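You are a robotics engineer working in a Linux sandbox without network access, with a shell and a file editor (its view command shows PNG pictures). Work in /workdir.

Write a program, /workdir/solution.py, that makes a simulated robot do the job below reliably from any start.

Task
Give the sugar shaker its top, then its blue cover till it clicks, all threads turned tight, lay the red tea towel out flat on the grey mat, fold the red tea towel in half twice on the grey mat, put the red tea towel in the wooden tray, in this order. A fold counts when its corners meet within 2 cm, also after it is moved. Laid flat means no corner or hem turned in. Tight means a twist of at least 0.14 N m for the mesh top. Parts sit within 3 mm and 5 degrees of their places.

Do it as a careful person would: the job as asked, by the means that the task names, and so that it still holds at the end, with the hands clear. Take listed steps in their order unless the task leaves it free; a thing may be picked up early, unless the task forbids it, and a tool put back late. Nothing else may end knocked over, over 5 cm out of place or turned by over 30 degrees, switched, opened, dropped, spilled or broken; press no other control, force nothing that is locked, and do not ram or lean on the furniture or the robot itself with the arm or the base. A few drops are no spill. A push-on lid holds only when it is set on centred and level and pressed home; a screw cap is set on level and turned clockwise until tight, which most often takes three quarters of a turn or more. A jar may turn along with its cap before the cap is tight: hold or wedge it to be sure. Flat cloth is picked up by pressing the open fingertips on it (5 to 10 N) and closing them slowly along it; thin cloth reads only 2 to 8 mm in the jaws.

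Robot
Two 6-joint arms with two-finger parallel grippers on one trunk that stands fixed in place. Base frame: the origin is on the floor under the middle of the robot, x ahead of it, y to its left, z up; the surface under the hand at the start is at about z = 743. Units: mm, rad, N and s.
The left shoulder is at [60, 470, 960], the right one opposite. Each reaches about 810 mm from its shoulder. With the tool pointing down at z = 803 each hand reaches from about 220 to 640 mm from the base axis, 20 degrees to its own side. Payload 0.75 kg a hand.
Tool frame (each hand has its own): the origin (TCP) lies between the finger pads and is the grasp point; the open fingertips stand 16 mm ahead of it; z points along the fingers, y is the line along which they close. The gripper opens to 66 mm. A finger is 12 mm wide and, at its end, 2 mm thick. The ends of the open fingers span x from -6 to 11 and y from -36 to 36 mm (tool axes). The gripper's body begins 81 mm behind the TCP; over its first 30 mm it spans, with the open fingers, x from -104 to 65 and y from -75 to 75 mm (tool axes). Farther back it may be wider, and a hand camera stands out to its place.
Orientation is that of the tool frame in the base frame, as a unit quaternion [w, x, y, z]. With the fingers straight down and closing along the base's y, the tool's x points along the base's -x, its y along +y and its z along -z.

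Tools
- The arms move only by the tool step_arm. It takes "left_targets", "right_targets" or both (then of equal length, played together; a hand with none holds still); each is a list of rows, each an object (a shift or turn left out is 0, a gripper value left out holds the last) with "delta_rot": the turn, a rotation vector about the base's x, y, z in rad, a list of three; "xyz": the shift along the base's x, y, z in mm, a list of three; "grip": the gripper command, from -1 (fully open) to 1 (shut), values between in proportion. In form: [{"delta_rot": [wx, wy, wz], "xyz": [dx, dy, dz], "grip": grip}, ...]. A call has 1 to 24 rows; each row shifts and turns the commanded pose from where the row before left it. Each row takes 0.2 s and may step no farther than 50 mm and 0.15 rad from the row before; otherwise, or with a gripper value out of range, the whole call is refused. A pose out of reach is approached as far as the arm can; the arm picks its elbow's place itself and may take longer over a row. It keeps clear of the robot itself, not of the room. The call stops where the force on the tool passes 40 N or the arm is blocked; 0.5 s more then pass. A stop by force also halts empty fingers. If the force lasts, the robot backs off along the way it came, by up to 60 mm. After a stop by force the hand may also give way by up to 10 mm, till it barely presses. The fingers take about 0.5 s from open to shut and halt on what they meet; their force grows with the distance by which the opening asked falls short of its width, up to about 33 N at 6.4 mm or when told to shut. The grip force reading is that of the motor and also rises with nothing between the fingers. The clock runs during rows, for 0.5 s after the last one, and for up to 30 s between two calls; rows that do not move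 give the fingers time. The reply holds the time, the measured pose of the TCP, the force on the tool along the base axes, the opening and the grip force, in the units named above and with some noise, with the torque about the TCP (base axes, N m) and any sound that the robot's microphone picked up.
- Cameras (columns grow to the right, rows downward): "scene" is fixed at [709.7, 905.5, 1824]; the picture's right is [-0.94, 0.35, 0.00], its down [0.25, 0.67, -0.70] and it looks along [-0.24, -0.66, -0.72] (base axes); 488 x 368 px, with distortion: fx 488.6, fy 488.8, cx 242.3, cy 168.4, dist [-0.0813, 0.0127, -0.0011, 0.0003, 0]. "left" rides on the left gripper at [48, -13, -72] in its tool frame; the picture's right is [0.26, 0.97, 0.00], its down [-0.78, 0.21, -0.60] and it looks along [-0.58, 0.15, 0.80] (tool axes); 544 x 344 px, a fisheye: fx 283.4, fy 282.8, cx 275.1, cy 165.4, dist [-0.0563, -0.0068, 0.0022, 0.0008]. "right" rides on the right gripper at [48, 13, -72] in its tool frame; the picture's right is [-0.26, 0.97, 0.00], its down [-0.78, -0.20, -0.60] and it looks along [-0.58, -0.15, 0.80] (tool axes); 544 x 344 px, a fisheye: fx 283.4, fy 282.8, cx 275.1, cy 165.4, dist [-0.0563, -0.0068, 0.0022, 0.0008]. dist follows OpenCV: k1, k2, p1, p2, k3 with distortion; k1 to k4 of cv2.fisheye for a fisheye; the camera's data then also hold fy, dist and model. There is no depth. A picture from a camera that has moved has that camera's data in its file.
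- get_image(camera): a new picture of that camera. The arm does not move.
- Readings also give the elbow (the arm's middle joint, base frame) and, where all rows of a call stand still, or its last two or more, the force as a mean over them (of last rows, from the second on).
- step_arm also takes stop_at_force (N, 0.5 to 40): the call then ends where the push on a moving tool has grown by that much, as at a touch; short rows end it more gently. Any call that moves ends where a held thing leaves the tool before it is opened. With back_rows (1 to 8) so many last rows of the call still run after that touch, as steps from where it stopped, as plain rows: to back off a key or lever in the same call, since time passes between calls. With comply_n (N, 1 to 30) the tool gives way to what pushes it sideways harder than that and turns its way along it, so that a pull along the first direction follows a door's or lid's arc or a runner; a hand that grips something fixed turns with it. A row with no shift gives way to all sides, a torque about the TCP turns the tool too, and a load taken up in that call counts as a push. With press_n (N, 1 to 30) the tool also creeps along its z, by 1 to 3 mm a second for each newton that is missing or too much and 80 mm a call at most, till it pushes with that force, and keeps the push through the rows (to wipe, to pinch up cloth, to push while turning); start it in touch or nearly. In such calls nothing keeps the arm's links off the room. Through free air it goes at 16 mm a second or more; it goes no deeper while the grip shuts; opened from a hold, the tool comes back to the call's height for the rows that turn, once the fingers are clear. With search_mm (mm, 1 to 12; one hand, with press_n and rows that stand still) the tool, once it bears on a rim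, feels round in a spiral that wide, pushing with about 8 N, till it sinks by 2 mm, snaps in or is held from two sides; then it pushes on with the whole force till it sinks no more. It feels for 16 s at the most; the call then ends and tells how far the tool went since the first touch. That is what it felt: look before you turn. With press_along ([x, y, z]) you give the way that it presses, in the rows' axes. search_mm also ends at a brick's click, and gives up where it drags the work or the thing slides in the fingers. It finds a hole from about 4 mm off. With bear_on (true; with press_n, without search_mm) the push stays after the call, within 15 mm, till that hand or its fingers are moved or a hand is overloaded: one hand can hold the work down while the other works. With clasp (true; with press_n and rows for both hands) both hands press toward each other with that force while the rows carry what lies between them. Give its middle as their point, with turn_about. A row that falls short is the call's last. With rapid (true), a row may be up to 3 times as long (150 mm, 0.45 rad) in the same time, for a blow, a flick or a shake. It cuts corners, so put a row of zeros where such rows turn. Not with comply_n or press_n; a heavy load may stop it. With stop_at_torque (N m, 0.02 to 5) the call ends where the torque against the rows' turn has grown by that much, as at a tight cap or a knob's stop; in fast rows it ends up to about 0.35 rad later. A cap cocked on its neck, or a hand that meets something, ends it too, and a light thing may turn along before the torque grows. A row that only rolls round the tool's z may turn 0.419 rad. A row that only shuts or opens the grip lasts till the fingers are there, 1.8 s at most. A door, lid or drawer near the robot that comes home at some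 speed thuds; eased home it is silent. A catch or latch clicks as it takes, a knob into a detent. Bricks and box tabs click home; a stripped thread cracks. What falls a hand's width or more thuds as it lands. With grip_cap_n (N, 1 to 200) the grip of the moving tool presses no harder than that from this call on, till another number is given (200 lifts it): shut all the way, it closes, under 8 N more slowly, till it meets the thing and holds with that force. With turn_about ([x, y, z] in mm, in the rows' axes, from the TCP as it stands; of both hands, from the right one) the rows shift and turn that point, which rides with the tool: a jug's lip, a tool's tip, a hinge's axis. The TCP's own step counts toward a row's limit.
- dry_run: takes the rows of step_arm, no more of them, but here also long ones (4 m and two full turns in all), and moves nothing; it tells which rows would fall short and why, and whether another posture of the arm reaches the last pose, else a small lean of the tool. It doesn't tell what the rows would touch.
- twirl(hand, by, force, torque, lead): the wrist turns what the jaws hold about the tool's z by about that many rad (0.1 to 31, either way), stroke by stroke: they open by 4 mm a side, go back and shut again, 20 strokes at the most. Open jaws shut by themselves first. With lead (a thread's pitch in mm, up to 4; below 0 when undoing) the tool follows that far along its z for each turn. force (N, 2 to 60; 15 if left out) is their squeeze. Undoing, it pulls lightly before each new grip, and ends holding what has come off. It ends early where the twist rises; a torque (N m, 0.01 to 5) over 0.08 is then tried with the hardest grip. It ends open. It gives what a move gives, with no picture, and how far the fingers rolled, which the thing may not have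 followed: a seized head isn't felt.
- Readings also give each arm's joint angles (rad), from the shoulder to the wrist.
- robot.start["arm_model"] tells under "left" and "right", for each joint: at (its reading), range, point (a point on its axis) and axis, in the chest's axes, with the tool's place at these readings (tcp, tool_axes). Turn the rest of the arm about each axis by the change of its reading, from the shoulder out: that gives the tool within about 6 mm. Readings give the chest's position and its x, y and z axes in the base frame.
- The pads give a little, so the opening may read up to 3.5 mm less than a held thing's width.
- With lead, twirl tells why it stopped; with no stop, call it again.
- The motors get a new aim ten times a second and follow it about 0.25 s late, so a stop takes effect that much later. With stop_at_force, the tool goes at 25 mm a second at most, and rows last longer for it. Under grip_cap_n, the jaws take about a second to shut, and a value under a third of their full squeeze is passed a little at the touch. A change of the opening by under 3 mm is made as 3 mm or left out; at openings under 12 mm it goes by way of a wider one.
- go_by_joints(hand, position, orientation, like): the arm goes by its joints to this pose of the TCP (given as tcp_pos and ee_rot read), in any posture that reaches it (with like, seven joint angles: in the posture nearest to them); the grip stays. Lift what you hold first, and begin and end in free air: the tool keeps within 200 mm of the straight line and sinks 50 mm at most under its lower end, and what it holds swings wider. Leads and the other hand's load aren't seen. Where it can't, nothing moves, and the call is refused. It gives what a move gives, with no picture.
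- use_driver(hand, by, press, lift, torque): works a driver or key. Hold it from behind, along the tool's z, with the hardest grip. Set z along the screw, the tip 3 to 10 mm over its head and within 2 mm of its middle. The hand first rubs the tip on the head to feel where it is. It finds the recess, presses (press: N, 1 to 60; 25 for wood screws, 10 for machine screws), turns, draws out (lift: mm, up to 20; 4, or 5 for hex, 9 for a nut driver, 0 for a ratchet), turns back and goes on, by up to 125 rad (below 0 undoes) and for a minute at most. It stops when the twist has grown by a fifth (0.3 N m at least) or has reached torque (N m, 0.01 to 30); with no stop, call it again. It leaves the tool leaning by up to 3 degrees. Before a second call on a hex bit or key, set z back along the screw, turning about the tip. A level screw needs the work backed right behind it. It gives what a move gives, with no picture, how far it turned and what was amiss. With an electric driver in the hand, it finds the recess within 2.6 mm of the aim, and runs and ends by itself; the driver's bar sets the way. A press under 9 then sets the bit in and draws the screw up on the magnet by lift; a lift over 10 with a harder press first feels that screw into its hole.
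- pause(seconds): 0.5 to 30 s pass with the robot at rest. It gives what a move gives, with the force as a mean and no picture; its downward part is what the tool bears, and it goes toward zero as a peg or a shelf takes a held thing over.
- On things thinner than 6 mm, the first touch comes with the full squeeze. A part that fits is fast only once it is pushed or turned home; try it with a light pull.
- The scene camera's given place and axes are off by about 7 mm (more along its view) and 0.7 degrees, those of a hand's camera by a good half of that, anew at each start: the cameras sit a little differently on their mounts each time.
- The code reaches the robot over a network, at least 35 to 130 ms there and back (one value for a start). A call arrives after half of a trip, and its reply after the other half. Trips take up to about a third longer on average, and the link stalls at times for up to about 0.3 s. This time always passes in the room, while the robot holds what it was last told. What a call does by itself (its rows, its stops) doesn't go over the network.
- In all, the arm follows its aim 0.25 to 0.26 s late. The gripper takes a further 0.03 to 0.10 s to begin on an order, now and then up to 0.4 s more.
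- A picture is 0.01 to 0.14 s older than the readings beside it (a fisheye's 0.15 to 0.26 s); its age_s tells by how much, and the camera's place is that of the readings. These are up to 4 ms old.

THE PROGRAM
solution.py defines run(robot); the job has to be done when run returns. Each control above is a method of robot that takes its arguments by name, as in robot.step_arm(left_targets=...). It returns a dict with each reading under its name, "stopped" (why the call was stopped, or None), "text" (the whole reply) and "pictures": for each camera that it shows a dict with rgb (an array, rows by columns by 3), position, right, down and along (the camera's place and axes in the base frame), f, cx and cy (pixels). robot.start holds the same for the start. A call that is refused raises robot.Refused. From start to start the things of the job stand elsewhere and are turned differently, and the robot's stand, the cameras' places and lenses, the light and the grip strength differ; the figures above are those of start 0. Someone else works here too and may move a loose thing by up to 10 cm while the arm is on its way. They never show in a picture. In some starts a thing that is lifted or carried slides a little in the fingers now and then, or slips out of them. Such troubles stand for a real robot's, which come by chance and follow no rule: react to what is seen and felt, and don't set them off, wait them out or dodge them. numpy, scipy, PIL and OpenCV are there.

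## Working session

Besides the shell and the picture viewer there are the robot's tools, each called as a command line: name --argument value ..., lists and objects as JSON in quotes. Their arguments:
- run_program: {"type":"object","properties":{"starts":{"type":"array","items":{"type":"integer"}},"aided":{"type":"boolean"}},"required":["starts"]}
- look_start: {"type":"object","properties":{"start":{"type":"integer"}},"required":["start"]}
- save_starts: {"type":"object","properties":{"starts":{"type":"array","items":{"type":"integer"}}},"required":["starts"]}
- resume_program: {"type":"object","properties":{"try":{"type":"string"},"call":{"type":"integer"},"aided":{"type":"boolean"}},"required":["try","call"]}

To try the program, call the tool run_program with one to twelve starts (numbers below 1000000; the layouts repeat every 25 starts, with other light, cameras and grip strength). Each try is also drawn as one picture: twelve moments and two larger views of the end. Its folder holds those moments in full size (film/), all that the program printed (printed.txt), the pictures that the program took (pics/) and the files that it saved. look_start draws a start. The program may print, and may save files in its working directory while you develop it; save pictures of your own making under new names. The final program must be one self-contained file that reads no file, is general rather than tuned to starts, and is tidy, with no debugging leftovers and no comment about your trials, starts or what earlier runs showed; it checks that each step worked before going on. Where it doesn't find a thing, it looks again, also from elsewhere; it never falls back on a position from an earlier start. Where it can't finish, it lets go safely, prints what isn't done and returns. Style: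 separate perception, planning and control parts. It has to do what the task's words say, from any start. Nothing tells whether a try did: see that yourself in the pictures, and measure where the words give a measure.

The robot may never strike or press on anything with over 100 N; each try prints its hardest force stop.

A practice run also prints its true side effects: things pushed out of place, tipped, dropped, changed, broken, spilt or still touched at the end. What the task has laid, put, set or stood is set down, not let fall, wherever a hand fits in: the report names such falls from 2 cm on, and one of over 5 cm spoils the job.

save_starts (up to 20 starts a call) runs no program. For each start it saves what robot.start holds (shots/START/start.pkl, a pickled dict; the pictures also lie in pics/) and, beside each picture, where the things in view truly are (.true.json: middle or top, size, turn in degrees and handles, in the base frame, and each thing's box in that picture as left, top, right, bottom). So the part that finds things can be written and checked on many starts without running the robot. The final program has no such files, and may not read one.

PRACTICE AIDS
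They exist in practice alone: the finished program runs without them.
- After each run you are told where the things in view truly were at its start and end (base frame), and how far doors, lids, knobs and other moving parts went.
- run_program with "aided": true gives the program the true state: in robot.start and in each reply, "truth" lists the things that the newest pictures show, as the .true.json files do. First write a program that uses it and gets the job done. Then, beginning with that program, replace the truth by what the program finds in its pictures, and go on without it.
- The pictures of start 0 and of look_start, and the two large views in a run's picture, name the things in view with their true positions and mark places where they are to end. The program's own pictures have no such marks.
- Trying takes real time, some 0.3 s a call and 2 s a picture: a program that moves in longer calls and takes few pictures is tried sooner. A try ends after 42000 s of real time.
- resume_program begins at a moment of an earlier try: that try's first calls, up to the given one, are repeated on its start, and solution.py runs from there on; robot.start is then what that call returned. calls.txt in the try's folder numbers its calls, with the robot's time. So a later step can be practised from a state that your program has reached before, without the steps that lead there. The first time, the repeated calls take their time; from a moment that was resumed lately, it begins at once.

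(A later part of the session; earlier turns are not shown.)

```bash
cd /workdir && cat src/20_cloth_vision.py src/50_control.py
```

```text
# ======================================================================================
# Perception: the towel
# ======================================================================================

def redness(camera):
    """How far each pixel's hue lies toward the towel's red; about 0 for the table, the mat and the wood."""
    red, green, blue = np.log(cv2.GaussianBlur(camera.rgb, (0, 0), 0.7) + 10.0).transpose(2, 0, 1)
    hue = red + blue - 2 * green
    plain = (np.abs(hue) < 0.09) & (green > np.log(80.0))
    hue = hue - (np.median(hue[plain]) if plain.any() else 0.0)
    return np.where((red > green + 0.05) & (red > np.log(45.0)), hue, 0.0).astype(np.float32)


class ClothMap:
    """The towel's footprint (what all pictures that show a cell show as cloth) and the way its stripes run."""

    STEP = 2.0

    def __init__(self, cameras, z=MAT_Z + 2):
        self.grid = Grid(TABLE_AREA, self.STEP)
        points = np.dstack([self.grid.xy, np.full(self.grid.xy.shape[:2], z)])
        self.seen, bare = np.zeros((2,) + points.shape[:2], bool)
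        stripes = np.zeros(points.shape, np.float32)
        for camera in cameras:
            pixels = camera.project(points)
            valid, hue = camera.sees(pixels), sample(redness(camera), pixels)
            red = cv2.morphologyEx((hue > 0.1).astype(np.uint8), cv2.MORPH_OPEN, disc(1))
            cloth = cv2.morphologyEx(red | ~valid, cv2.MORPH_CLOSE, disc(5))
            self.seen |= valid
            bare |= valid & (cloth == 0)
            slope = np.gradient(cv2.GaussianBlur(hue, (0, 0), 1.0))
            angle, weight = 4 * np.arctan2(slope[1], slope[0]), np.hypot(*slope) * cv2.erode(cloth & valid, disc(3))
            stripes += (np.dstack([np.cos(angle), np.sin(angle), np.ones_like(angle)]) * weight[..., None] ** 2)
        stripes = cv2.GaussianBlur(stripes, (0, 0), 5.0)
        self.stripes = stripes[..., :2] / (stripes[..., 2:] + 1e-6)
        cloth = cv2.morphologyEx((self.seen & ~bare).astype(np.uint8), cv2.MORPH_OPEN, disc(1))
        contours = cv2.findContours(cloth, cv2.RETR_EXTERNAL, cv2.CHAIN_APPROX_NONE)[0]
        contour = max(contours, key=cv2.contourArea, default=np.zeros((0, 1, 2), np.int32))
        self.mask = np.zeros_like(cloth)
        if len(contour):
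            cv2.drawContours(self.mask, [contour], 0, 1, -1)
        self.outline = self.grid.place(contour[:, 0])
        self.area = self.mask.sum() * self.STEP ** 2
        self.depths = cv2.distanceTransform(self.mask, cv2.DIST_L2, 5) * self.STEP

    @property
    def centre(self):
        return self.grid.xy[self.mask > 0].mean(0)

    def depth(self, points):
        """How far inside the footprint these points lie."""
        return sample(self.depths, self.grid.cell(points))

    def squareness(self, points, direction):
        """1 where the stripes run along and across the direction, -1 where they run diagonally to it."""
        angle = 4 * heading(direction)
        return sample(self.stripes, self.grid.cell(points)) @ [np.cos(angle), np.sin(angle)]

    def long_hems(self):
        """Long hems that lie on top, the best first: their two ends and the direction into the cloth."""
        vertices = cv2.approxPolyDP(self.outline.astype(np.float32), 4.0, True)[:, 0].astype(float)
        hems = []
        for start, end in itertools.permutations(vertices, 2):
            along, shortfall = unit(end - start), TOWEL_SIZE[1] - length(end - start)
            inward = np.array([-along[1], along[0]])
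            line = np.linspace(start, end, 21)
            if not -20 < shortfall < 50 or self.depth(line[4:-4] + 20 * inward).min() < 5:
                continue
            square = np.sort(self.squareness(line[3:-3] + 22 * inward, along))[:10].mean()
            free = np.mean(self.depth(line - 12 * inward) < 1)
            score = square + 0.3 * free - abs(shortfall) / 100
            if square > 0.3 and free > 0.2:
                hems.append((score, start, end, inward))
        return [hem[1:] for hem in sorted(hems, key=lambda hem: -hem[0])]

    def rectangle(self):
        """The corners of the tightest rectangle round the footprint, and the outline's widest gap to them."""
        corners = cv2.boxPoints(cv2.minAreaRect(self.outline.astype(np.float32))).astype(float)
        rim = np.vstack([np.linspace(a, b, 30) for a, b in zip(corners, np.roll(corners, 1, 0))])
        return corners, length(rim[:, None] - self.outline).min(1).max()


def lowest_tip(camera, grip):
    """A guess at the lowest point of the towel that hangs from the grip and its width just above, or None."""
    step, across = 1.5, unit(np.cross(grip - camera.position, UP))
    drop, side = np.meshgrid(np.arange(0.0, grip[2] - MAT_Z, step), np.arange(-180.0, 180.0, step), indexing="ij")
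    points = grip + side[..., None] * across - drop[..., None] * UP
    pixels = camera.project(points)
    valid = camera.sees(pixels)
    red = cv2.morphologyEx((valid & (sample(redness(camera), pixels) > 0.1)).astype(np.uint8), cv2.MORPH_OPEN, disc(1))
    count, labels, stats, _ = cv2.connectedComponentsWithStats(cv2.morphologyEx(red, cv2.MORPH_CLOSE, disc(6)))
    if count < 2 or stats[1:, cv2.CC_STAT_AREA].max() < 300:
        return None
    towel = labels == 1 + stats[1:, cv2.CC_STAT_AREA].argmax()
    rows, columns = np.nonzero(towel)
    row, column = rows.max(), int(np.median(columns[rows >= rows.max() - 1]))
    if row + 5 > len(valid) or not valid[row:row + 5, max(column - 4, 0):column + 5].all():
        return None
    _, parts = cv2.connectedComponents(towel[max(row - 17, 0):row + 1].astype(np.uint8))
    own = parts[-1][towel[row]][0]
    return points[row, column], step * np.sum(parts[0] == own)


def meeting_point(eyes, guesses):
    """The point nearest to the lines of sight from the eyes through the guesses."""
    normal, moment = np.zeros((3, 3)), np.zeros(3)
    for eye, guess in zip(eyes, guesses):
        ray = unit(guess - eye)
        weight = (np.eye(3) - 0.999 * np.outer(ray, ray)) / length(guess - eye) ** 2
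        normal, moment = normal + weight, moment + weight @ guess
    return np.linalg.solve(normal, moment)


def sheet_heading(headings, widths):
    """The heading of an upright sheet that looks this wide along these headings."""
    candidates = np.radians(np.arange(0.0, 180.0, 3.0))
    shown = np.abs(np.sin(np.array(headings) - candidates[:, None]))
    return candidates[np.argmax(shown @ widths / length(shown))]

# ======================================================================================
# Control
# ======================================================================================

OPEN, SHUT = -1.0, 1.0
FULL_OPENING = 66.0
ROW_TIME = 0.2
PRESS_LEAD = 10.0


def grip_for(opening):
    return float(np.clip(1 - 2 * opening / FULL_OPENING, OPEN, SHUT))


def read_pose(reply, hand):
    w, x, y, z = reply[hand + "_ee_rot"]
    return frame(reply[hand + "_tcp_pos"], Rotation.from_quat([x, y, z, w]).as_matrix())


class Arm:
    """One arm: its true pose, and commands that make up for its joints' friction and sag."""

    def __init__(self, hand, calibration):
        self.hand, self.calibration, self.chain = hand, calibration, calibration.chains[hand]
        self.lead = np.zeros(6)
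        self.joints = None

    def read(self, reply):
        self.joints = np.array(reply[self.hand + "_joint angles"])[Chain.JOINTS]
        self.reading = read_pose(reply, self.hand)
        self.opening = reply[self.hand + "_grip_width"]
        self.force = np.array(reply[self.hand + "_wrist_force"])
        self.moment = np.array(reply[self.hand + "_moment"])

    @property
    def pose(self):
        return self.calibration.correction(self.hand, self.joints) @ self.reading

    @property
    def position(self):
        return self.pose[:3, 3]

    @property
    def tip(self):
        return carry(self.pose, TIP)

    def balls(self):
        """Centres and radii of balls that together enclose the arm."""
        joints = self.chain.links(self.joints + self.calibration.offsets[self.hand])[2]
        links = np.vstack([np.linspace(joints[1], joints[2], 7), np.linspace(joints[2], joints[4], 7)])
        return (np.vstack([links, carry(self.pose, HAND_BALLS[:, :3])]),
                np.r_[np.full(7, 65.0), np.full(7, 50.0), HAND_BALLS[:, 3]])

    def bearing(self, point):
        """The direction from this arm's shoulder to a point."""
        return heading(np.asarray(point)[:2] - self.chain.shoulder[:2])

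    def distance(self, point):
        return length(np.asarray(point)[:2] - self.chain.shoulder[:2])

    def joints_for(self, goal):
        """Joint angles for a pose in the usual posture, and the miss in mm."""
        waist = self.chain.home[0] + self.chain.axes[0, 2] * wrap(self.bearing(goal[:3, 3])
                                                                  - self.bearing(self.chain.points[4]))
        return self.chain.solve(goal, np.array([waist, 0.4, 1.5, 0.0, 1.1, 0.0]))

    def reaches(self, goal):
        joints, miss = self.joints_for(goal)
        return miss < 0.5 and joints[1] < 1.14 and joints[2] > 0.6 and abs(joints[5]) < 2.9

    def leaned(self, tip, axes):
        """The pose with the fingertips at a point, leaned outward from these axes as far as the reach asks."""
        hinge = np.cross(level_direction(self.bearing(tip)), UP)
        for lean in np.arange(0.0, 1.7, 0.05):
            pose = tip_pose(tip, turn(hinge * lean) @ axes[:3, :3])
            if self.reaches(pose):
                return pose
        raise Failure(f"a place is out of the {self.hand} arm's reach")

    def friction_and_sag(self, joints):
        radius = self.distance(self.chain.links(joints)[2][4])
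        return (np.array([0.0025, 0.008 + 2.3e-5 * radius, 0.007, 0.0015, 0.003, 0.002]),
                np.array([0.0, 0.004 - 3.7e-5 * radius, -0.005, 0.0, 0.0, 0.0]))

    def rebase(self, push):
        """Notes that the robot has set its commanded pose this far beyond the measured one."""
        command = self.chain.solve(shifted(self.chain.pose(self.joints), push), self.joints)[0]
        self.lead = command - self.joints - self.friction_and_sag(self.joints)[1]

    def rows(self, poses):
        """The shifts and turns, one for each pose, that take the tool through these true poses."""
        offsets = self.calibration.offsets[self.hand]
        joints, lead = self.joints, self.lead
        aim = self.chain.pose(joints + lead + self.friction_and_sag(joints)[1])
        steps = []
        for pose in poses:
            wanted = self.chain.solve(pose, joints + offsets)[0] - offsets
            friction, sag = self.friction_and_sag(wanted)
            lead = np.clip(lead + (wanted - joints) * np.maximum(friction / 0.002, 1.0), -friction, friction)
            command = self.chain.pose(wanted + lead + sag)
            steps.append(np.r_[command[:3, 3] - aim[:3, 3], turn_vector(command[:3, :3] @ aim[:3, :3].T)])
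            joints, aim = wanted, command
        self.plan = (self.joints, joints, lead)
        return np.array(steps)

    def review(self):
        """Updates the joints' lead after the planned rows have run."""
        before, wanted, lead = self.plan
        friction = self.friction_and_sag(wanted)[0]
        moved = self.joints - before
        sliding = (np.abs(moved) > 0.004) & (moved * lead > 0)
        self.lead = np.where(sliding, np.sign(lead) * friction,
                             np.clip(lead + wanted - self.joints, -friction, friction))


class Rig:
    """Both arms and the cameras, in true base coordinates."""

    def __init__(self, robot):
        self.robot, start = robot, robot.start
        chest = np.array(start["chest position"])
        chains = {hand: Chain(start["arm_model"][hand], chest) for hand in HANDS}
        seats = {hand: inverse(read_pose(start, hand)) @ Camera(start["pictures"][hand]).pose for hand in HANDS}
        self.calibration = Calibration(chains, seats)
        self.arms = {hand: Arm(hand, self.calibration) for hand in HANDS}
        self.steady = True
        self.sounds = []
        self.note(start)

    def note(self, reply):
        self.reply = reply
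        self.sounds += [line for line in reply.get("text", "").splitlines() if line.startswith("heard")]
        for arm in self.arms.values():
            arm.read(reply)
        return reply

    def pause(self, seconds=0.5):
        self.steady = True
        return self.note(self.robot.pause(seconds=seconds))

    def shot(self, name):
        """An uncorrected picture with the joint angles that go with it."""
        if not self.steady:
            self.pause()
        camera = Camera(self.robot.get_image(camera=name)["pictures"][name])
        if name == "scene":
            return name, camera, None
        camera.mask_fingers(camera.pose @ inverse(self.calibration.seat(name)), self.arms[name].opening)
        return name, camera, self.arms[name].joints

    def look(self, name, hide_arms=True):
        camera = self.calibration.corrected(*self.shot(name))
        for hand in HANDS:
            if hide_arms and hand != name:
                camera.mask_balls(*self.arms[hand].balls())
        return camera

    def send(self, rows, **options):
        """Plays rows (lists of dicts by hand) in as many calls as needed; ends at a stop."""
        count = len(next(iter(rows.values())))
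        self.steady = False
        for first in range(0, count, 24):
            targets = {hand + "_targets": part[first:first + 24] for hand, part in rows.items()}
            reply = self.note(self.robot.step_arm(**targets, **options))
            if reply["stopped"]:
                break
        for arm in (self.arms[hand] for hand in rows):
            if reply["stopped"]:
                arm.rebase(np.zeros(3))
            elif "press_n" in options:
                arm.rebase(PRESS_LEAD * unit(options.get("press_along", arm.reading[:3, 2])))
        return reply

    def move(self, goals, speed=200.0, grip=None, rest=0, **options):
        """Moves hands in straight lines to a pose each, or through equally long lists of poses."""
        routes = {hand: [self.arms[hand].pose] + (goal if isinstance(goal, list) else [goal])
                  for hand, goal in goals.items()}
        poses = {hand: [] for hand in routes}
        for leg in range(1, len(next(iter(routes.values())))):
            gaps = np.array([pose_gap(route[leg - 1], route[leg]) for route in routes.values()]).max(0)
            count = max(1, int(np.ceil(max(gaps[0] / (speed * ROW_TIME), gaps[1] / min(0.13, speed / 600)) - 0.1)))
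            for hand, route in routes.items():
                poses[hand] += [blend(route[leg - 1], route[leg], (k + 1) / count) for k in range(count)]
        steps = {hand: self.arms[hand].rows(part) for hand, part in poses.items()}
        sizes = np.max([np.maximum(length(part[:, :3]) / 49.0, length(part[:, 3:]) / 0.147)
                        for part in steps.values()], axis=0)
        rows = {hand: [] for hand in steps}
        for hand, part in steps.items():
            for step, pieces in zip(part, np.maximum(np.ceil(sizes), 1).astype(int)):
                rows[hand] += [{"xyz": (step[:3] / pieces).tolist(), "delta_rot": (step[3:] / pieces).tolist()}] * pieces
            rows[hand] += [{"xyz": [0.0, 0.0, 0.0]}] * rest
            if grip is not None:
                rows[hand] = [dict(row, grip=grip) for row in rows[hand]]
        reply = self.send(rows, **options)
        for hand in routes:
            if not reply["stopped"] and "press_n" not in options:
                self.arms[hand].review()
        self.steady = rest >= 2 and not reply["stopped"]
        return reply

    def settle(self, goals, tolerance=1.5, speed=200.0, grip=None):
        """Moves hands to poses and corrects what is left of the way; gives the largest miss in mm."""
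        for attempt in range(4):
            self.move(goals, speed=speed if attempt == 0 else 50.0, grip=grip, rest=2)
            gaps = {hand: pose_gap(self.arms[hand].pose, goal[-1] if isinstance(goal, list) else goal)
                    for hand, goal in goals.items()}
            misses = {hand: max(gap[0], 100 * gap[1]) for hand, gap in gaps.items()}
            goals = {hand: goal[-1] if isinstance(goal, list) else goal
                     for hand, goal in goals.items() if misses[hand] > tolerance}
            if not goals:
                break
        return max(misses.values())

    def roll(self, hand, angle, step=0.4, **options):
        """Turns a tool about its own axis; positive is clockwise as the hand sees it."""
        count = max(1, int(np.ceil(abs(angle) / step)))
        row = {"delta_rot": (self.arms[hand].reading[:3, 2] * angle / count).tolist()}
        return self.send({hand: [row] * count}, **options)

    def untangle(self, hand, pose):
        """Takes an arm in free air to a pose by its joints, which restores the usual posture."""
        arm = self.arms[hand]
        x, y, z, w = Rotation.from_matrix(pose[:3, :3]).as_quat()
        like = np.insert(arm.joints_for(pose)[0], 2, 0.0)
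        self.note(self.robot.go_by_joints(hand=hand, position=pose[:3, 3].tolist(), orientation=[w, x, y, z],
                                          like=like.tolist()))
        self.steady = False
        arm.rebase(np.zeros(3))

    def hold_still(self, hands, grips, **options):
        """Rows without a shift, one for each grip value (None keeps the grip)."""
        rows = [{"xyz": [0.0, 0.0, 0.0]} if grip is None else {"grip": grip} for grip in grips]
        return self.send({hand: rows for hand in hands}, **options)
```

```bash
cd /workdir && cat src/60_setup.py src/70_spread.py
```

```text
# ======================================================================================
# Planning: getting ready
# ======================================================================================

TRAVEL_Z = 960.0
CAMERA_LEAN = 0.64


def rest_pose(hand):
    return tool_pose([340.0, SIDE[hand] * 600.0, 1020.0], SIDE[hand] * 0.3)


def viewing_pose(rig, hand, eye, target, azimuth):
    """The tool pose that puts its camera at the eye, aimed at the target, with the fingers toward the azimuth."""
    along = unit(np.asarray(target, float) - eye)
    right = unit(np.cross(level_direction(azimuth), along))
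    camera = frame(eye, np.array([right, np.cross(along, right), along]).T)
    return camera @ inverse(rig.calibration.seats[hand])


def facing(hand, tip, lean, inward=np.pi / 2):
    """A pose in which the hand points from its own side toward the other hand's."""
    return tip_pose(tip, tool_pose(np.zeros(3), -SIDE[hand] * inward, lean))


def nearest_hand(rig, point):
    return min(HANDS, key=lambda hand: rig.arms[hand].distance(point))


def look_down(rig, hand, target, height, swing=0.0, ahead=0.1):
    """A picture of a place on the table from above; the camera aims past it by a share of its height."""
    arm = rig.arms[hand]
    azimuth = arm.bearing(target) + swing
    target = at_height(target, MAT_Z)
    for setback in (0.35, 0.6, 0.9, 1.3):
        eye = target + height * (UP - setback * level_direction(azimuth))
        pose = viewing_pose(rig, hand, eye, target + ahead * height * level_direction(azimuth), azimuth)
        if arm.reaches(pose):
            break
    rig.move({hand: pose}, grip=OPEN, rest=3)
    return rig.look(hand)


def rise(rig, hands, z=TRAVEL_Z - 40):
    """Lifts hands to a height, drawing them back where the reach asks, and unwinds their wrists."""
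    lifts = {}
    for hand in hands:
        arm = rig.arms[hand]
        lift = shifted(arm.pose, UP * max(z - arm.position[2], 0))
        while arm.chain.solve(lift, arm.joints)[1] > 0.5 and arm.distance(lift[:3, 3]) > 500:
            lift = shifted(lift, -15 * level_direction(arm.bearing(lift[:3, 3])))
        lifts[hand] = lift
    if any(pose_gap(lifts[hand], rig.arms[hand].pose)[0] > 5 for hand in hands):
        rig.move(lifts, speed=200.0)
    for hand in hands:
        if abs(rig.arms[hand].joints[5]) > 1.6 and abs(rig.arms[hand].joints[3]) < 0.8:
            rig.roll(hand, -rig.arms[hand].joints[5])


def retire(rig, hands):
    """Lifts hands and takes them out to their sides, in the usual posture."""
    hands = [hand for hand in hands if pose_gap(rig.arms[hand].pose, rest_pose(hand))[0] > 25]
    if hands:
        rise(rig, hands)
        rig.move({hand: rest_pose(hand) for hand in hands}, speed=240.0)
    for hand in hands:
        if abs(rig.arms[hand].joints[3]) > 1.5 or pose_gap(rig.arms[hand].pose, rest_pose(hand))[1] > 0.3:
            rig.untangle(hand, rest_pose(hand))


def calibrate(rig):
    """Finds the mat and calibrates the arms and cameras on it."""
    calibration = rig.calibration
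    retire(rig, HANDS)
    shots = [rig.shot("scene")]
    calibration.mat = find_mat([shots[0][1]])
    if calibration.mat is None:
        rig.move({hand: tool_pose([330.0, SIDE[hand] * 260.0, 1080.0], -SIDE[hand] * 1.1) for hand in HANDS}, rest=2)
        calibration.mat = find_mat([rig.shot(hand)[1] for hand in HANDS])
    if calibration.mat is None:
        raise Failure("the grey mat was not found")
    centre = at_height(calibration.mat, MAT_Z)
    stations = [(0, 330, 330, 0.0), (-170, 290, 250, 0.5), (-220, 170, 330, 0.0), (-150, 170, 210, -0.5),
                (-70, 210, 320, -0.6), (-40, 240, 200, 0.0), (20, 300, 250, 0.4)]
    for x, y, z, twist in stations:
        goals = {}
        for hand in HANDS:
            eye = centre + [x, SIDE[hand] * (y + 20), z]
            target = centre + [0.2 * x, 0.2 * SIDE[hand] * y, 0]
            goals[hand] = viewing_pose(rig, hand, eye, target, heading(target - eye) + SIDE[hand] * twist)
        rig.move(goals, speed=240.0, rest=3)
        shots += [rig.shot(hand) for hand in HANDS]
    agreeing = np.array(calibration.fit(shots))
    if min(np.median(agreeing[1::2]), np.median(agreeing[2::2])) < 20:
        raise Failure("the hand cameras could not be calibrated on the mat")


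# ======================================================================================
# Planning: handling cloth
# ======================================================================================

PINCH_OPENING = 44.0
PINCH_FORCE = 7.0
THINNEST_GRIP = 0.8


def holds_cloth(arm):
    return THINNEST_GRIP < arm.opening < 25.0


def survey(rig):
    """Maps the towel on and round the mat with both hands' cameras."""
    centre = at_height(rig.calibration.mat, MAT_Z)
    goals = {}
    for hand in HANDS:
        pose, side = rig.arms[hand].pose, SIDE[hand]
        goals[hand] = [shifted(pose, UP * max(860 - pose[2, 3], 0)),
                       viewing_pose(rig, hand, centre + [-160, 215 * side, 270], centre + [-90, 20 * side, 0], -0.42 * side)]
    rig.move(goals, grip=OPEN, rest=3)
    return ClothMap([rig.look(hand) for hand in HANDS])


def pinch_pose(arm, point, closing):
    """Both fingertips on the table round a point, closing along a heading; None if out of reach."""
    azimuth = min(closing + np.pi / 2, closing - np.pi / 2, key=lambda angle: abs(wrap(angle - arm.bearing(point))))
    for lean in np.arange(0.0, 0.85, 0.05):
        pose = tip_pose(at_height(point, MAT_Z + 2), tool_pose(np.zeros(3), azimuth, lean))
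        if arm.reaches(pose) and arm.reaches(shifted(pose, 60 * UP)):
            return pose
    return None


def pinch_near(cloth, arm, target, closings, margin=6.0):
    """The pinch nearest to the target that has both fingertips well on the cloth."""
    offsets = np.mgrid[-90:91:2, -90:91:2].reshape(2, -1).T
    choices = []
    for closing in closings:
        pads = np.array(list(itertools.product((-PINCH_OPENING / 2, 0, PINCH_OPENING / 2), (-5, 5))))
        depth = cloth.depth(target[:2] + offsets[:, None] + pads @ turn(closing * UP)[:2, :2].T).min(1)
        cost = length(offsets) + 5 * np.clip(margin - depth, 0, None) + 1000 * (depth < 1)
        choices.append((cost.min(), target[:2] + offsets[cost.argmin()], closing))
    for cost, point, closing in sorted(choices, key=lambda choice: choice[0]):
        pose = pinch_pose(arm, point, closing) if cost < 1000 else None
        if pose is not None:
            return pose
    raise Failure("the towel offers no hold within reach")


def pinch(rig, hand, pose):
    """Presses the open fingertips on the cloth and closes them slowly along it."""
    arm, open_grip = rig.arms[hand], grip_for(PINCH_OPENING)
    rig.move({hand: shifted(pose, 60 * UP)}, grip=open_grip)
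    rig.settle({hand: shifted(pose, 20 * UP)}, tolerance=2.5, speed=120.0)
    rig.move({hand: pose}, speed=60.0)
    rig.hold_still([hand], [None] * 4, press_n=PINCH_FORCE)
    rig.hold_still([hand], [None, *np.linspace(open_grip, SHUT, 5)[1:], SHUT], press_n=PINCH_FORCE)
    if not holds_cloth(arm):
        raise Failure("the fingers closed beside the towel")


def carry_cloth(rig, goals, holding, speed=170.0, **options):
    """A move that fails if one of the holding hands loses the towel."""
    reply = rig.move(goals, speed=speed, **options)
    if not all(holds_cloth(rig.arms[hand]) for hand in holding):
        raise Failure("the towel slipped out of the fingers")
    if reply["stopped"]:
        rig.move({hand: goal[-1] if isinstance(goal, list) else goal for hand, goal in goals.items()}, speed=speed)


def let_go(rig, hands, opening=PINCH_OPENING):
    rig.hold_still(hands, [grip_for(opening)])
    rig.move({hand: rig.arms[hand].leaned(rig.arms[hand].tip + 70 * UP, rig.arms[hand].pose) for hand in hands},
             speed=120.0)


# ======================================================================================
# Planning: spreading the towel
# ======================================================================================

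HANG_POINT = np.array([390.0, 0.0, 1310.0])
CATCH_INSET = 20.0


def side_by_side(x, y, z, span, lean):
    return {hand: facing(hand, [x, y + SIDE[hand] * span / 2, z], lean) for hand in HANDS}


def through(*stations):
    return {hand: [station[hand] for station in stations] for hand in stations[0]}


def catch_lowest_corner(rig, holder):
    """Takes the hanging towel's lowest corner edge-on with the free hand; gives its distance from the grip."""
    catcher = other(holder)
    eyes, guesses, widths = [], [], []

    def turns(share):
        return np.radians(10 + 85 * share), np.radians(80 + 40 * share)

    def towel_frame(share):
        return frame(HANG_POINT, turn(-SIDE[holder] * turns(share)[0] * UP))

    def catching(share, tip, setback, lean):
        pose = facing(catcher, carry(towel_frame(share), tip), lean, turns(share)[1])
        return shifted(pose, -setback * unit(at_height(pose[:3, 2], 0)))

    def sight(share, tip, setback, lean):
        carry_cloth(rig, {holder: facing(holder, HANG_POINT, 1.4, turns(share)[0]),
                          catcher: catching(share, tip + 20 * UP, setback, lean)}, [holder], rest=4)
        camera, to_towel = rig.look(catcher, hide_arms=False), inverse(towel_frame(share))
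        found = lowest_tip(camera, at_height(carry(towel_frame(share), tip), HANG_POINT[2]))
        if found is None:
            return tip
        eyes.append(carry(to_towel, camera.position))
        guesses.append(carry(to_towel, found[0]))
        widths.append(found[1] / length(found[0] - camera.position))
        return meeting_point(eyes, guesses)

    rig.hold_still([catcher], [OPEN])
    tip = np.array([0.0, 0.0, -400.0])
    for share in (0.9, 0.5, 0.1):
        tip = sight(share, tip, 170.0, 1.1)
    if len(eyes) < 2:
        raise Failure("the hanging towel's lowest corner was not seen")
    sheet = sheet_heading([heading(tip - eye) for eye in eyes], np.array(widths) * length(tip - np.array(eyes)))
    share = min(np.linspace(0, 1, 21), key=lambda share: abs(np.sin(SIDE[holder] * sum(turns(share)) - sheet)))
    for _ in range(2):
        tip = sight(share, tip, 90.0, 1.3)
        rig.settle({catcher: catching(share, tip + CATCH_INSET * UP, -14.0, 1.3)}, tolerance=4.0, speed=120.0)
        rig.hold_still([catcher], [SHUT])
        if holds_cloth(rig.arms[catcher]):
            return length(tip)
        rig.hold_still([catcher], [OPEN])
    raise Failure("the hanging towel's lowest corner was missed")


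def hand_over(rig, holder, span):
    """Leaves the towel to the other hand, which hangs it up."""
    taker, x = other(holder), HANG_POINT[0]
    carry_cloth(rig, side_by_side(x, 0.0, 1120.0, 0.7 * span, 1.0), [taker])
    rig.hold_still([holder], [OPEN])
    carry_cloth(rig, {holder: facing(holder, [x, SIDE[holder] * 280, 1100], 0.9)}, [taker])
    carry_cloth(rig, {taker: facing(taker, HANG_POINT, 1.4),
                      holder: facing(holder, [x, SIDE[holder] * 280, 1000], 1.0)}, [taker])


def lay_diagonal(rig, span):
    """Stretches the towel between opposite corners and draws it onto the mat, so that all corners show."""
    x, y = rig.calibration.mat[:2]
    carry_cloth(rig, through(side_by_side(HANG_POINT[0], 0.0, 1100.0, 0.7 * span, 1.2),
                             side_by_side(x, y / 2, 1060.0, span, 1.1),
                             side_by_side(x + 110, y, 1000.0, span, 1.0), side_by_side(x + 80, y, 915.0, span, 0.9),
                             side_by_side(x - 90, y, 780.0, span, 0.7), side_by_side(x - 120, y, 760.0, span, 0.7)), HANDS)
    let_go(rig, HANDS, 30.0)


def open_out(rig, place):
    """Picks the heap up, changes hands at its lowest corners and lays it down half open."""
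    holder = min(HANDS, key=lambda hand: rig.arms[hand].distance(place))
    arm = rig.arms[holder]
    retire(rig, [other(holder)])
    heap = ClothMap([look_down(rig, holder, place, 260.0, swing) for swing in (-0.4, 0.4)])
    if heap.area < 5000:
        raise Failure("the towel is not where it was seen")
    end = heap.outline[np.argmax(length(heap.outline - heap.centre))]
    pinch(rig, holder, pinch_near(heap, arm, end, np.radians(np.arange(0, 180, 15)), 10.0))
    carry_cloth(rig, {holder: [arm.leaned(arm.tip + 130 * UP, arm.pose),
                               facing(holder, at_height((arm.tip + HANG_POINT) / 2, 1150.0), 1.0, 1.2),
                               facing(holder, HANG_POINT, 1.4)]}, [holder], grip=SHUT)
    for count in range(4):
        span = catch_lowest_corner(rig, holder)
        if count > 0 and span > TOWEL_SIZE[1]:
            return lay_diagonal(rig, min(span - 10, length(TOWEL_SIZE) - 2 * CATCH_INSET - 12))
        hand_over(rig, holder, span)
        holder = other(holder)
    raise Failure("no two opposite corners of the towel were caught")


def take_hem(rig, cloth, start, end, inward):
    """Pinches both ends of a hem, each after a close look."""
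    ends = dict(zip(HANDS, (start, end) if start[1] > end[1] else (end, start)))
    for hand in HANDS:
        close = ClothMap([look_down(rig, hand, ends[hand], 150.0)])
        pinch(rig, hand, pinch_near(close, rig.arms[hand], ends[hand] + 6 * inward, [heading(end - start)]))


def lay_flat(rig, inward):
    """Lifts the towel by the hem that both hands hold and draws it out over the mat, the same side up."""
    arms, mat = rig.arms, mat_frame(rig.calibration.mat)
    hem = arms["left"].tip - arms["right"].tip
    spin = turn(wrap(heading(mat[:3, 1]) - heading(hem)) * UP)
    axes = {hand: spin @ arms[hand].pose[:3, :3] for hand in HANDS}
    body = np.sign(spin @ at_height(inward, 0) @ mat[:3, 0])
    finish = -20 - body * (TOWEL_SIZE[0] / 2 - 12)

    def station(way, height):
        return {hand: arms[hand].leaned(carry(mat, [finish + body * way, SIDE[hand] * length(hem) / 2, height]),
                                        axes[hand]) for hand in HANDS}

    lifted = {hand: arms[hand].leaned(arms[hand].tip + 60 * UP, arms[hand].pose) for hand in HANDS}
    carry_cloth(rig, through(lifted, station(170, 220), station(220, 330)), HANDS, grip=SHUT, rest=3)
    carry_cloth(rig, through(station(260, 260), station(230, 195), station(40, 25), station(0, 7)), HANDS)
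    let_go(rig, HANDS)


def find_towel(rig):
    """Where the towel lies, roughly."""
    retire(rig, HANDS)
    cloth = ClothMap([rig.look("scene")], MAT_Z + 15)
    if cloth.area < 8000:
        raise Failure("the red towel was not found")
    return cloth.centre


def lies_flat(cloth):
    corners, gap = cloth.rectangle()
    sides = np.sort(length(corners - np.roll(corners, 1, 0)))[[0, 2]]
    return gap < 14 and np.all(np.abs(sides - TOWEL_SIZE) < 14)


def spread_step(rig, cloth):
    for start, end, inward in cloth.long_hems()[:1] if cloth is not None and cloth.area > 40000 else []:
        take_hem(rig, cloth, start, end, inward)
        return lay_flat(rig, inward)
    return open_out(rig, find_towel(rig))
```

```bash
cd /workdir && cat dev/harness.py dev/hooks.py dev/x4.py dev/f3.py dev/g5.py dev/build.sh
```

```text
# ---------------------------------------------------------------- development harness
import pickle, time, traceback, os, sys
np.set_printoptions(precision=1, suppress=True, linewidth=200)
LOOKS = []
LOGF = open('log.txt', 'w')
STATE = {'truth': None, 'calls': 0, 't': 0.0}
def print(*a): note('>> PRINT', *a)
def note(*a):
    LOGF.write(' '.join(map(str, (f"[{STATE['calls']} {STATE['t']:.0f}s]", *a))) + '\n'); LOGF.flush()
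def thing(name):
    return [t for t in STATE['truth'] if t['name'] == name][0]
def brief():
    out = []
    for t in STATE['truth'] or []:
        if t['name'] == 'red tea towel':
            out.append(f"towel own {np.array(t['own_corners']).astype(int).tolist()} top {t['top_z']} open {t['lies_open']}")
        elif t['name'] in ('shaker can', 'mesh top', 'blue cover'):
            out.append(f"{t['name'].split()[1]} {np.array(t['centre']).astype(int).tolist()} y{t['yaw']:.0f} t{t['tilt']}")
    return ' | '.join(out)
class Spy:
    def __init__(self, robot):
        self._r = robot; self.start = robot.start; self.Refused = robot.Refused
        STATE['truth'] = robot.start.get('truth')
    def __getattr__(self, name):
        f = getattr(self._r, name)
        def call(**kw):
            t0 = time.time()
            r = f(**kw)
            STATE['calls'] += 1; STATE['t'] = r.get('time_s', STATE['t'])
            if r.get('truth'):
                old = {t['name']: t for t in STATE['truth'] or []}; old.update({t['name']: t for t in r['truth']}); STATE['truth'] = list(old.values())
            if name != 'get_image':
                extra = [l for l in r['text'].split('\n') if not l.startswith(('time_s', 'left_', 'right_', 'chest', 'left joints', 'right joints'))]
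                opts = {k: v for k, v in kw.items() if not k.endswith('targets')}
                hands = [h for h in HANDS if h + '_targets' in kw or kw.get('hand') == h or name == 'pause']
                note('   .', name, opts or '', [len(kw[k]) for k in kw if k.endswith('targets')], f'{time.time()-t0:.1f}s', *[f"{h[0]} p{r[h+'_tcp_pos']} F{r[h+'_wrist_force']} M{r[h+'_moment']} w{r[h+'_grip_width']} g{r[h+'_grasp_force']}" for h in hands if h+'_tcp_pos' in r], *extra, r['stopped'] and 'STOP:' + r['stopped'] or '')
            return r
        return call
def caller():
    f = sys._getframe(2)
    while f.f_code.co_name.startswith('<') or f.f_code.co_name in ('look_down',): f = f.f_back
    return f.f_code.co_name
_look = Rig.look
def _logged_look(self, name, **kw):
    c = _look(self, name, **kw)
    d = copy.copy(c).__dict__.copy(); d['rgb'] = c.rgb.astype(np.uint8); d['clear'] = c.clear > 0.5
    LOOKS.append(dict(name=name, cam=d, truth=STATE['truth'], call=STATE['calls'], tag=STATE.get('tag') or caller(), mat=self.calibration.mat.copy(),
                      poses={h: a.pose for h, a in self.arms.items()}, opening={h: a.opening for h, a in self.arms.items()}))
    note('look', len(LOOKS) - 1, name, LOOKS[-1]['tag'], brief())
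    return c
Rig.look = _logged_look
def snap(rig, tag, *names):
    STATE['tag'] = tag
    out = [rig.look(n) for n in names]
    STATE['tag'] = ''
    return out
def save_cal(rig):
    c = rig.calibration
    pickle.dump(dict(start={k: v for k, v in rig.robot.start.items() if k != 'pictures'} | {'pictures': {k: dict(v) for k, v in rig.robot.start['pictures'].items()}},
                     offsets=c.offsets, mounts=c.mounts, mat=c.mat), open('cal.pkl', 'wb'))
    note('cal', c.mat, c.offsets['left'] * 1000, c.offsets['right'] * 1000, c.mounts['left'][:3], c.mounts['right'][:3])
def resumed(robot, folder):
    d = pickle.load(open(f'/workdir/runs/{folder}/cal.pkl', 'rb'))
    robot.start = d['start']; rig = Rig(robot); c = rig.calibration
    c.offsets, c.mounts, c.mat = d['offsets'], d['mounts'], d['mat']
    rig.pause()
    for a in rig.arms.values():
        _, axes, points = a.chain.links(a.joints)
        a.lead = np.clip(-np.array([0.008, 0.0125, 0.009, 0, 0.02, 0]) * np.r_[np.cross(axes[:3], points[4] - points[:3]) @ a.force / 1000, axes[3:] @ a.moment], -0.025, 0.025)
    save_cal(rig)
    return rig
def run(robot):
    try:
        experiment(Spy(robot))
    except BaseException as e:
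        note(traceback.format_exc()); sys.stdout.write('EXC ' + repr(e)[:200] + '\n')
    finally:
        pickle.dump(LOOKS, open('looks.pkl', 'wb'))
def variant():
    import re
    return int(re.search(r'start(\d+)', os.getcwd()).group(1))
RIG = []
def to_cal(points):
    m = thing('grey mat'); true = frame(m['top'], turn(np.radians(m['yaw'] + 90) * UP))
    return carry(mat_frame(RIG[-1].calibration.mat) @ inverse(true), points)
_init = Rig.__init__
def _kept(self, robot): _init(self, robot); RIG.append(self)
Rig.__init__ = _kept
def corners():
    return to_cal(np.array(thing('red tea towel')['own_corners'], float))
def hook(name, after=None):
    f = globals()[name]
    def g(*a, **k):
        try:
            r = f(*a, **k)
        except Failure as e:
            note('<', name, 'FAILED', e); raise
        note('<', name, after(r, *a) if after else '')
        return r
    globals()[name] = g
def grips(rig):
    return ' '.join(f"{h[0]}:w{a.opening} tip{a.tip.round(1)}" for h, a in rig.arms.items() if a.opening < 30)
hook('pinch', lambda r, rig, hand, pose: f"{hand} aim {carry(pose, TIP)} lean {np.arccos(-pose[2,2]):.2f} {grips(rig)}")
def _caught(r, rig, holder):
    if STATE['truth']: rig.look('scene'); return f"span {r:.0f} {grips(rig)} d {[length(corners() - a.tip).round().tolist() for a in rig.arms.values()]}"
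    return f"span {r:.0f} {grips(rig)}"
hook('catch_lowest_corner', _caught)
hook('sheet_heading', lambda r, h, w: f"{np.degrees(r):.0f} from {np.degrees(h)} {w}")
hook('lay_diagonal'); hook('lay_flat')
def safe(rig):
    rig.hold_still(HANDS, [OPEN]); retire(rig, HANDS)
def flatten(rig, tries=6):
    cloth = None
    for k in range(tries):
        try:
            spread_step(rig, cloth)
        except Failure as e:
            note('FAIL', e); safe(rig)
        cloth = survey(rig)
        if cloth.area > 3000:
            c, gap = cloth.rectangle(); note('SURVEY', cloth.area, length(c - np.roll(c, 1, 0))[:2], round(gap, 1), 'hems', len(cloth.long_hems()), brief().split('towel')[-1])
            if lies_flat(cloth): return cloth
def run_number():
    import re
    return int(re.search(r'/(\d+)_[^/]*$', os.getcwd()).group(1))
def tell(rig, tag, *cams):
    snap(rig, tag, *(cams or ('scene',)))
    t = thing('red tea towel')
    note('>>', tag, corners().astype(int).tolist(), 'top', t['top_z'], 'open', t['lies_open'], ' '.join(f"{h[0]}:w{a.opening} tip{a.tip.round(1)}" for h, a in rig.arms.items()))
def named_corners():
    c = corners(); m = c.mean(0)
    return {(f, h): int(np.argmax((c - m)[:, 0] * (1 if f == 'far' else -1) + (c - m)[:, 1] * SIDE[h])) for f in ('far', 'near') for h in HANDS}
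def slide_grip(rig, shifts, start, end, count, **options):
    rows = {h: [{"xyz": (np.asarray(s, float) / count + [0, 0, 1e-3]).tolist(), "grip": grip_for(o)} for o in np.linspace(start, end, count + 1)[1:]] for h, s in shifts.items()}
    for h in rows: rows[h] += [{"xyz": [0.0, 0.0, 0.0]}] * 2
    return rig.send(rows, **options)
V = open('/workdir/dev/variant').read().split()
def pinch2(rig, poses, shifts, opening, force=7.0):
    g = grip_for(opening)
    rig.move({h: shifted(p, 60 * UP) for h, p in poses.items()}, grip=g)
    rig.settle({h: shifted(p, 15 * UP) for h, p in poses.items()}, tolerance=2.5, speed=120.0)
    rig.move(poses, speed=60.0)
    rig.hold_still(list(poses), [None] * 3, press_n=force)
    slide_grip(rig, shifts, opening, 0, 10, press_n=force)
    note('closed', [(rig.arms[h].opening, rig.reply[h + '_grasp_force']) for h in poses])
    rig.hold_still(list(poses), [grip_for(8.0), SHUT, None])
    note('capped', [(rig.arms[h].opening, rig.reply[h + '_grasp_force']) for h in poses])
    tell(rig, 'pinched', *poses)
def spread4():
    c = corners(); return max(length(a - b) for a in c for b in c).round(1)
def pairs():
    c = corners(); return (c[0] - c[1]).round().tolist(), (c[3] - c[2]).round().tolist()
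def finger_pose(point, axes, opening):
    s = -np.sign(axes[2, 1]) or 1.0
    return frame(np.asarray(point, float) - axes[:3, :3] @ (TIP + [0, s * opening / 2, 0]), axes[:3, :3])
def cs(): return corners().astype(int).tolist()
def experiment(robot):
    rig = Rig(robot); calibrate(rig); save_cal(rig)
    cloth = flatten(rig, 4)
    print('flat' if cloth is not None else 'not flat')
def experiment(robot):
    rig = resumed(robot, '009_start1'); note('variant', V)
    tell(rig, 'start'); c = corners(); n = named_corners()
    X, Y = np.eye(3)[:2]; arms = rig.arms
    op = float(V[0]); poses = {}
    for h in HANDS:
        far, near = c[n['far', h]], c[n['near', h]]; way = unit(at_height(far - near, 0))
        poses[h] = pinch_pose(arms[h], far - 140 * way - SIDE[h] * 13 * Y, heading(way))
    pinch2(rig, poses, {h: np.zeros(3) for h in HANDS}, op)
    a = {h: arms[h].tip for h in HANDS}; ax = {h: arms[h].pose[:3, :3] for h in HANDS}
    def st(x, z, tilt=0.0):
        return {h: tip_pose([x, a[h][1], MAT_Z + z], turn(-Y * tilt) @ ax[h]) for h in HANDS}
    x0 = np.mean([a[h][0] for h in HANDS])
    rig.move(through(st(x0, 60), st(x0 + 20, 160), st(x0 + 60, 160)), speed=120.0, rest=3); tell(rig, 'top', 'scene', 'left', 'right')
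    rig.move(through(st(500, 120), st(440, 90), st(390, 50, 0.2), st(340, 18, 0.4)), speed=100.0)
    rig.settle(st(320, 8, 0.4), speed=80.0, tolerance=3.0); tell(rig, 'placed', 'left', 'right')
    rig.hold_still(HANDS, [grip_for(14)]); tell(rig, 'opened', 'left', 'right')
    rig.move({h: shifted(arms[h].pose, 70 * UP - 25 * X) for h in HANDS}, speed=80.0, rest=2); tell(rig, 'lifted', 'left', 'right')
    survey(rig); tell(rig, 'end'); c = corners(); note('>> GAPS', [(c[n['far', h]] - c[n['near', h]]).round() for h in HANDS])
def experiment(robot):
    rig = resumed(robot, '009_start1'); note('variant', V)
    tell(rig, 'start'); c = corners()
    X, Y = np.eye(3)[:2]; arms = rig.arms; h = 'right'; arm = arms[h]
    op, force, inset, lift = map(float, V[:4])
    le, ri = c[c[:, 1] > c[:, 1].mean()].mean(0), c[c[:, 1] < c[:, 1].mean()].mean(0); way = unit(at_height(le - ri, 0))
    mid = (le + ri) / 2
    pose = shifted(pinch_pose(arm, mid - inset * X, heading(way)), 2 * UP)
    watch = viewing_pose(rig, 'left', np.array([330, 250, 900.]), np.array([330, -60, 830.]), -1.6)
    rig.move({'left': watch, h: shifted(pose, 40 * UP)}, grip=grip_for(op))
    rig.settle({h: shifted(pose, 12 * UP)}, tolerance=2.0, speed=120.0); tell(rig, 'ridge', h)
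    rig.move({h: pose}, speed=60.0)
    rig.hold_still([h], [None] * 2, press_n=force); z0 = arm.tip[2]
    slide_grip(rig, {h: np.zeros(3)}, op, 0, 10, press_n=force); w = arm.opening
    rig.hold_still([h], [grip_for(w + 4), SHUT, None]); note('closed', w, arm.opening, rig.reply[h + '_grasp_force'])
    tell(rig, 'ridge', h); note('>> pairs', pairs())
    a = arm.tip; ax = arm.pose[:3, :3]
    def st(x, z):
        return {h: arm.leaned([x, mid[1], z0 + z], frame(a, ax))}
    if lift:
        rig.move(st(a[0], lift), speed=60.0, rest=2); tell(rig, 'ridge', h); note('>> pairs', pairs())
    rig.hold_still([h], [grip_for(46)]); tell(rig, 'ridge', h); note('>> pairs', pairs())
    xm = mid[0] - 68
    rig.settle(through(st(xm, max(lift, 8)), st(xm, 5)), speed=60.0); tell(rig, 'ridge', h)
    rig.hold_still([h], [SHUT, None]); note('closed', arm.opening, rig.reply[h + '_grasp_force']); tell(rig, 'ridge', h); note('>> pairs', pairs())
    rig.move(st(xm, 220), speed=120.0, rest=2); tell(rig, 'top', 'left'); note('>> spread', spread4())
    ax = turn(np.pi / 2 * UP) @ arm.pose[:3, :3]; y = -60.0
    def st(x, z, tilt=0.0):
        return {h: arm.leaned([x, y, MAT_Z + z], frame(a, turn(Y * tilt) @ ax))}
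    rig.move(through(st(215, 220), st(215, 90), st(350, 60, 0.3), st(440, 50, 0.4), st(480, 25, 0.5)), speed=130.0)
    rig.settle(st(490, 10, 0.5), speed=80.0, tolerance=4.0)
    p = arm.pose; low = carry(p, TIP + [0, -np.sign(p[2, 1]) * arm.opening / 2, 0])
    q = finger_pose(low, p, 24.0)
    rig.move({h: q}, grip=grip_for(24), speed=40.0, rest=2)
    rig.move({h: [shifted(q, 30 * X + 5 * UP), shifted(q, 20 * X + 80 * UP)]}, speed=80.0, rest=2); tell(rig, 'placed', 'right'); note('>> spread', spread4())
#!/bin/bash
cd /workdir
if [ -z "$1" ]; then cat src/*.py > solution.py; else cat src/[0-8]*.py dev/harness.py $(for n in "$@"; do echo dev/$n.py; done) > solution.py; fi
python3 dev/names.py && date
```

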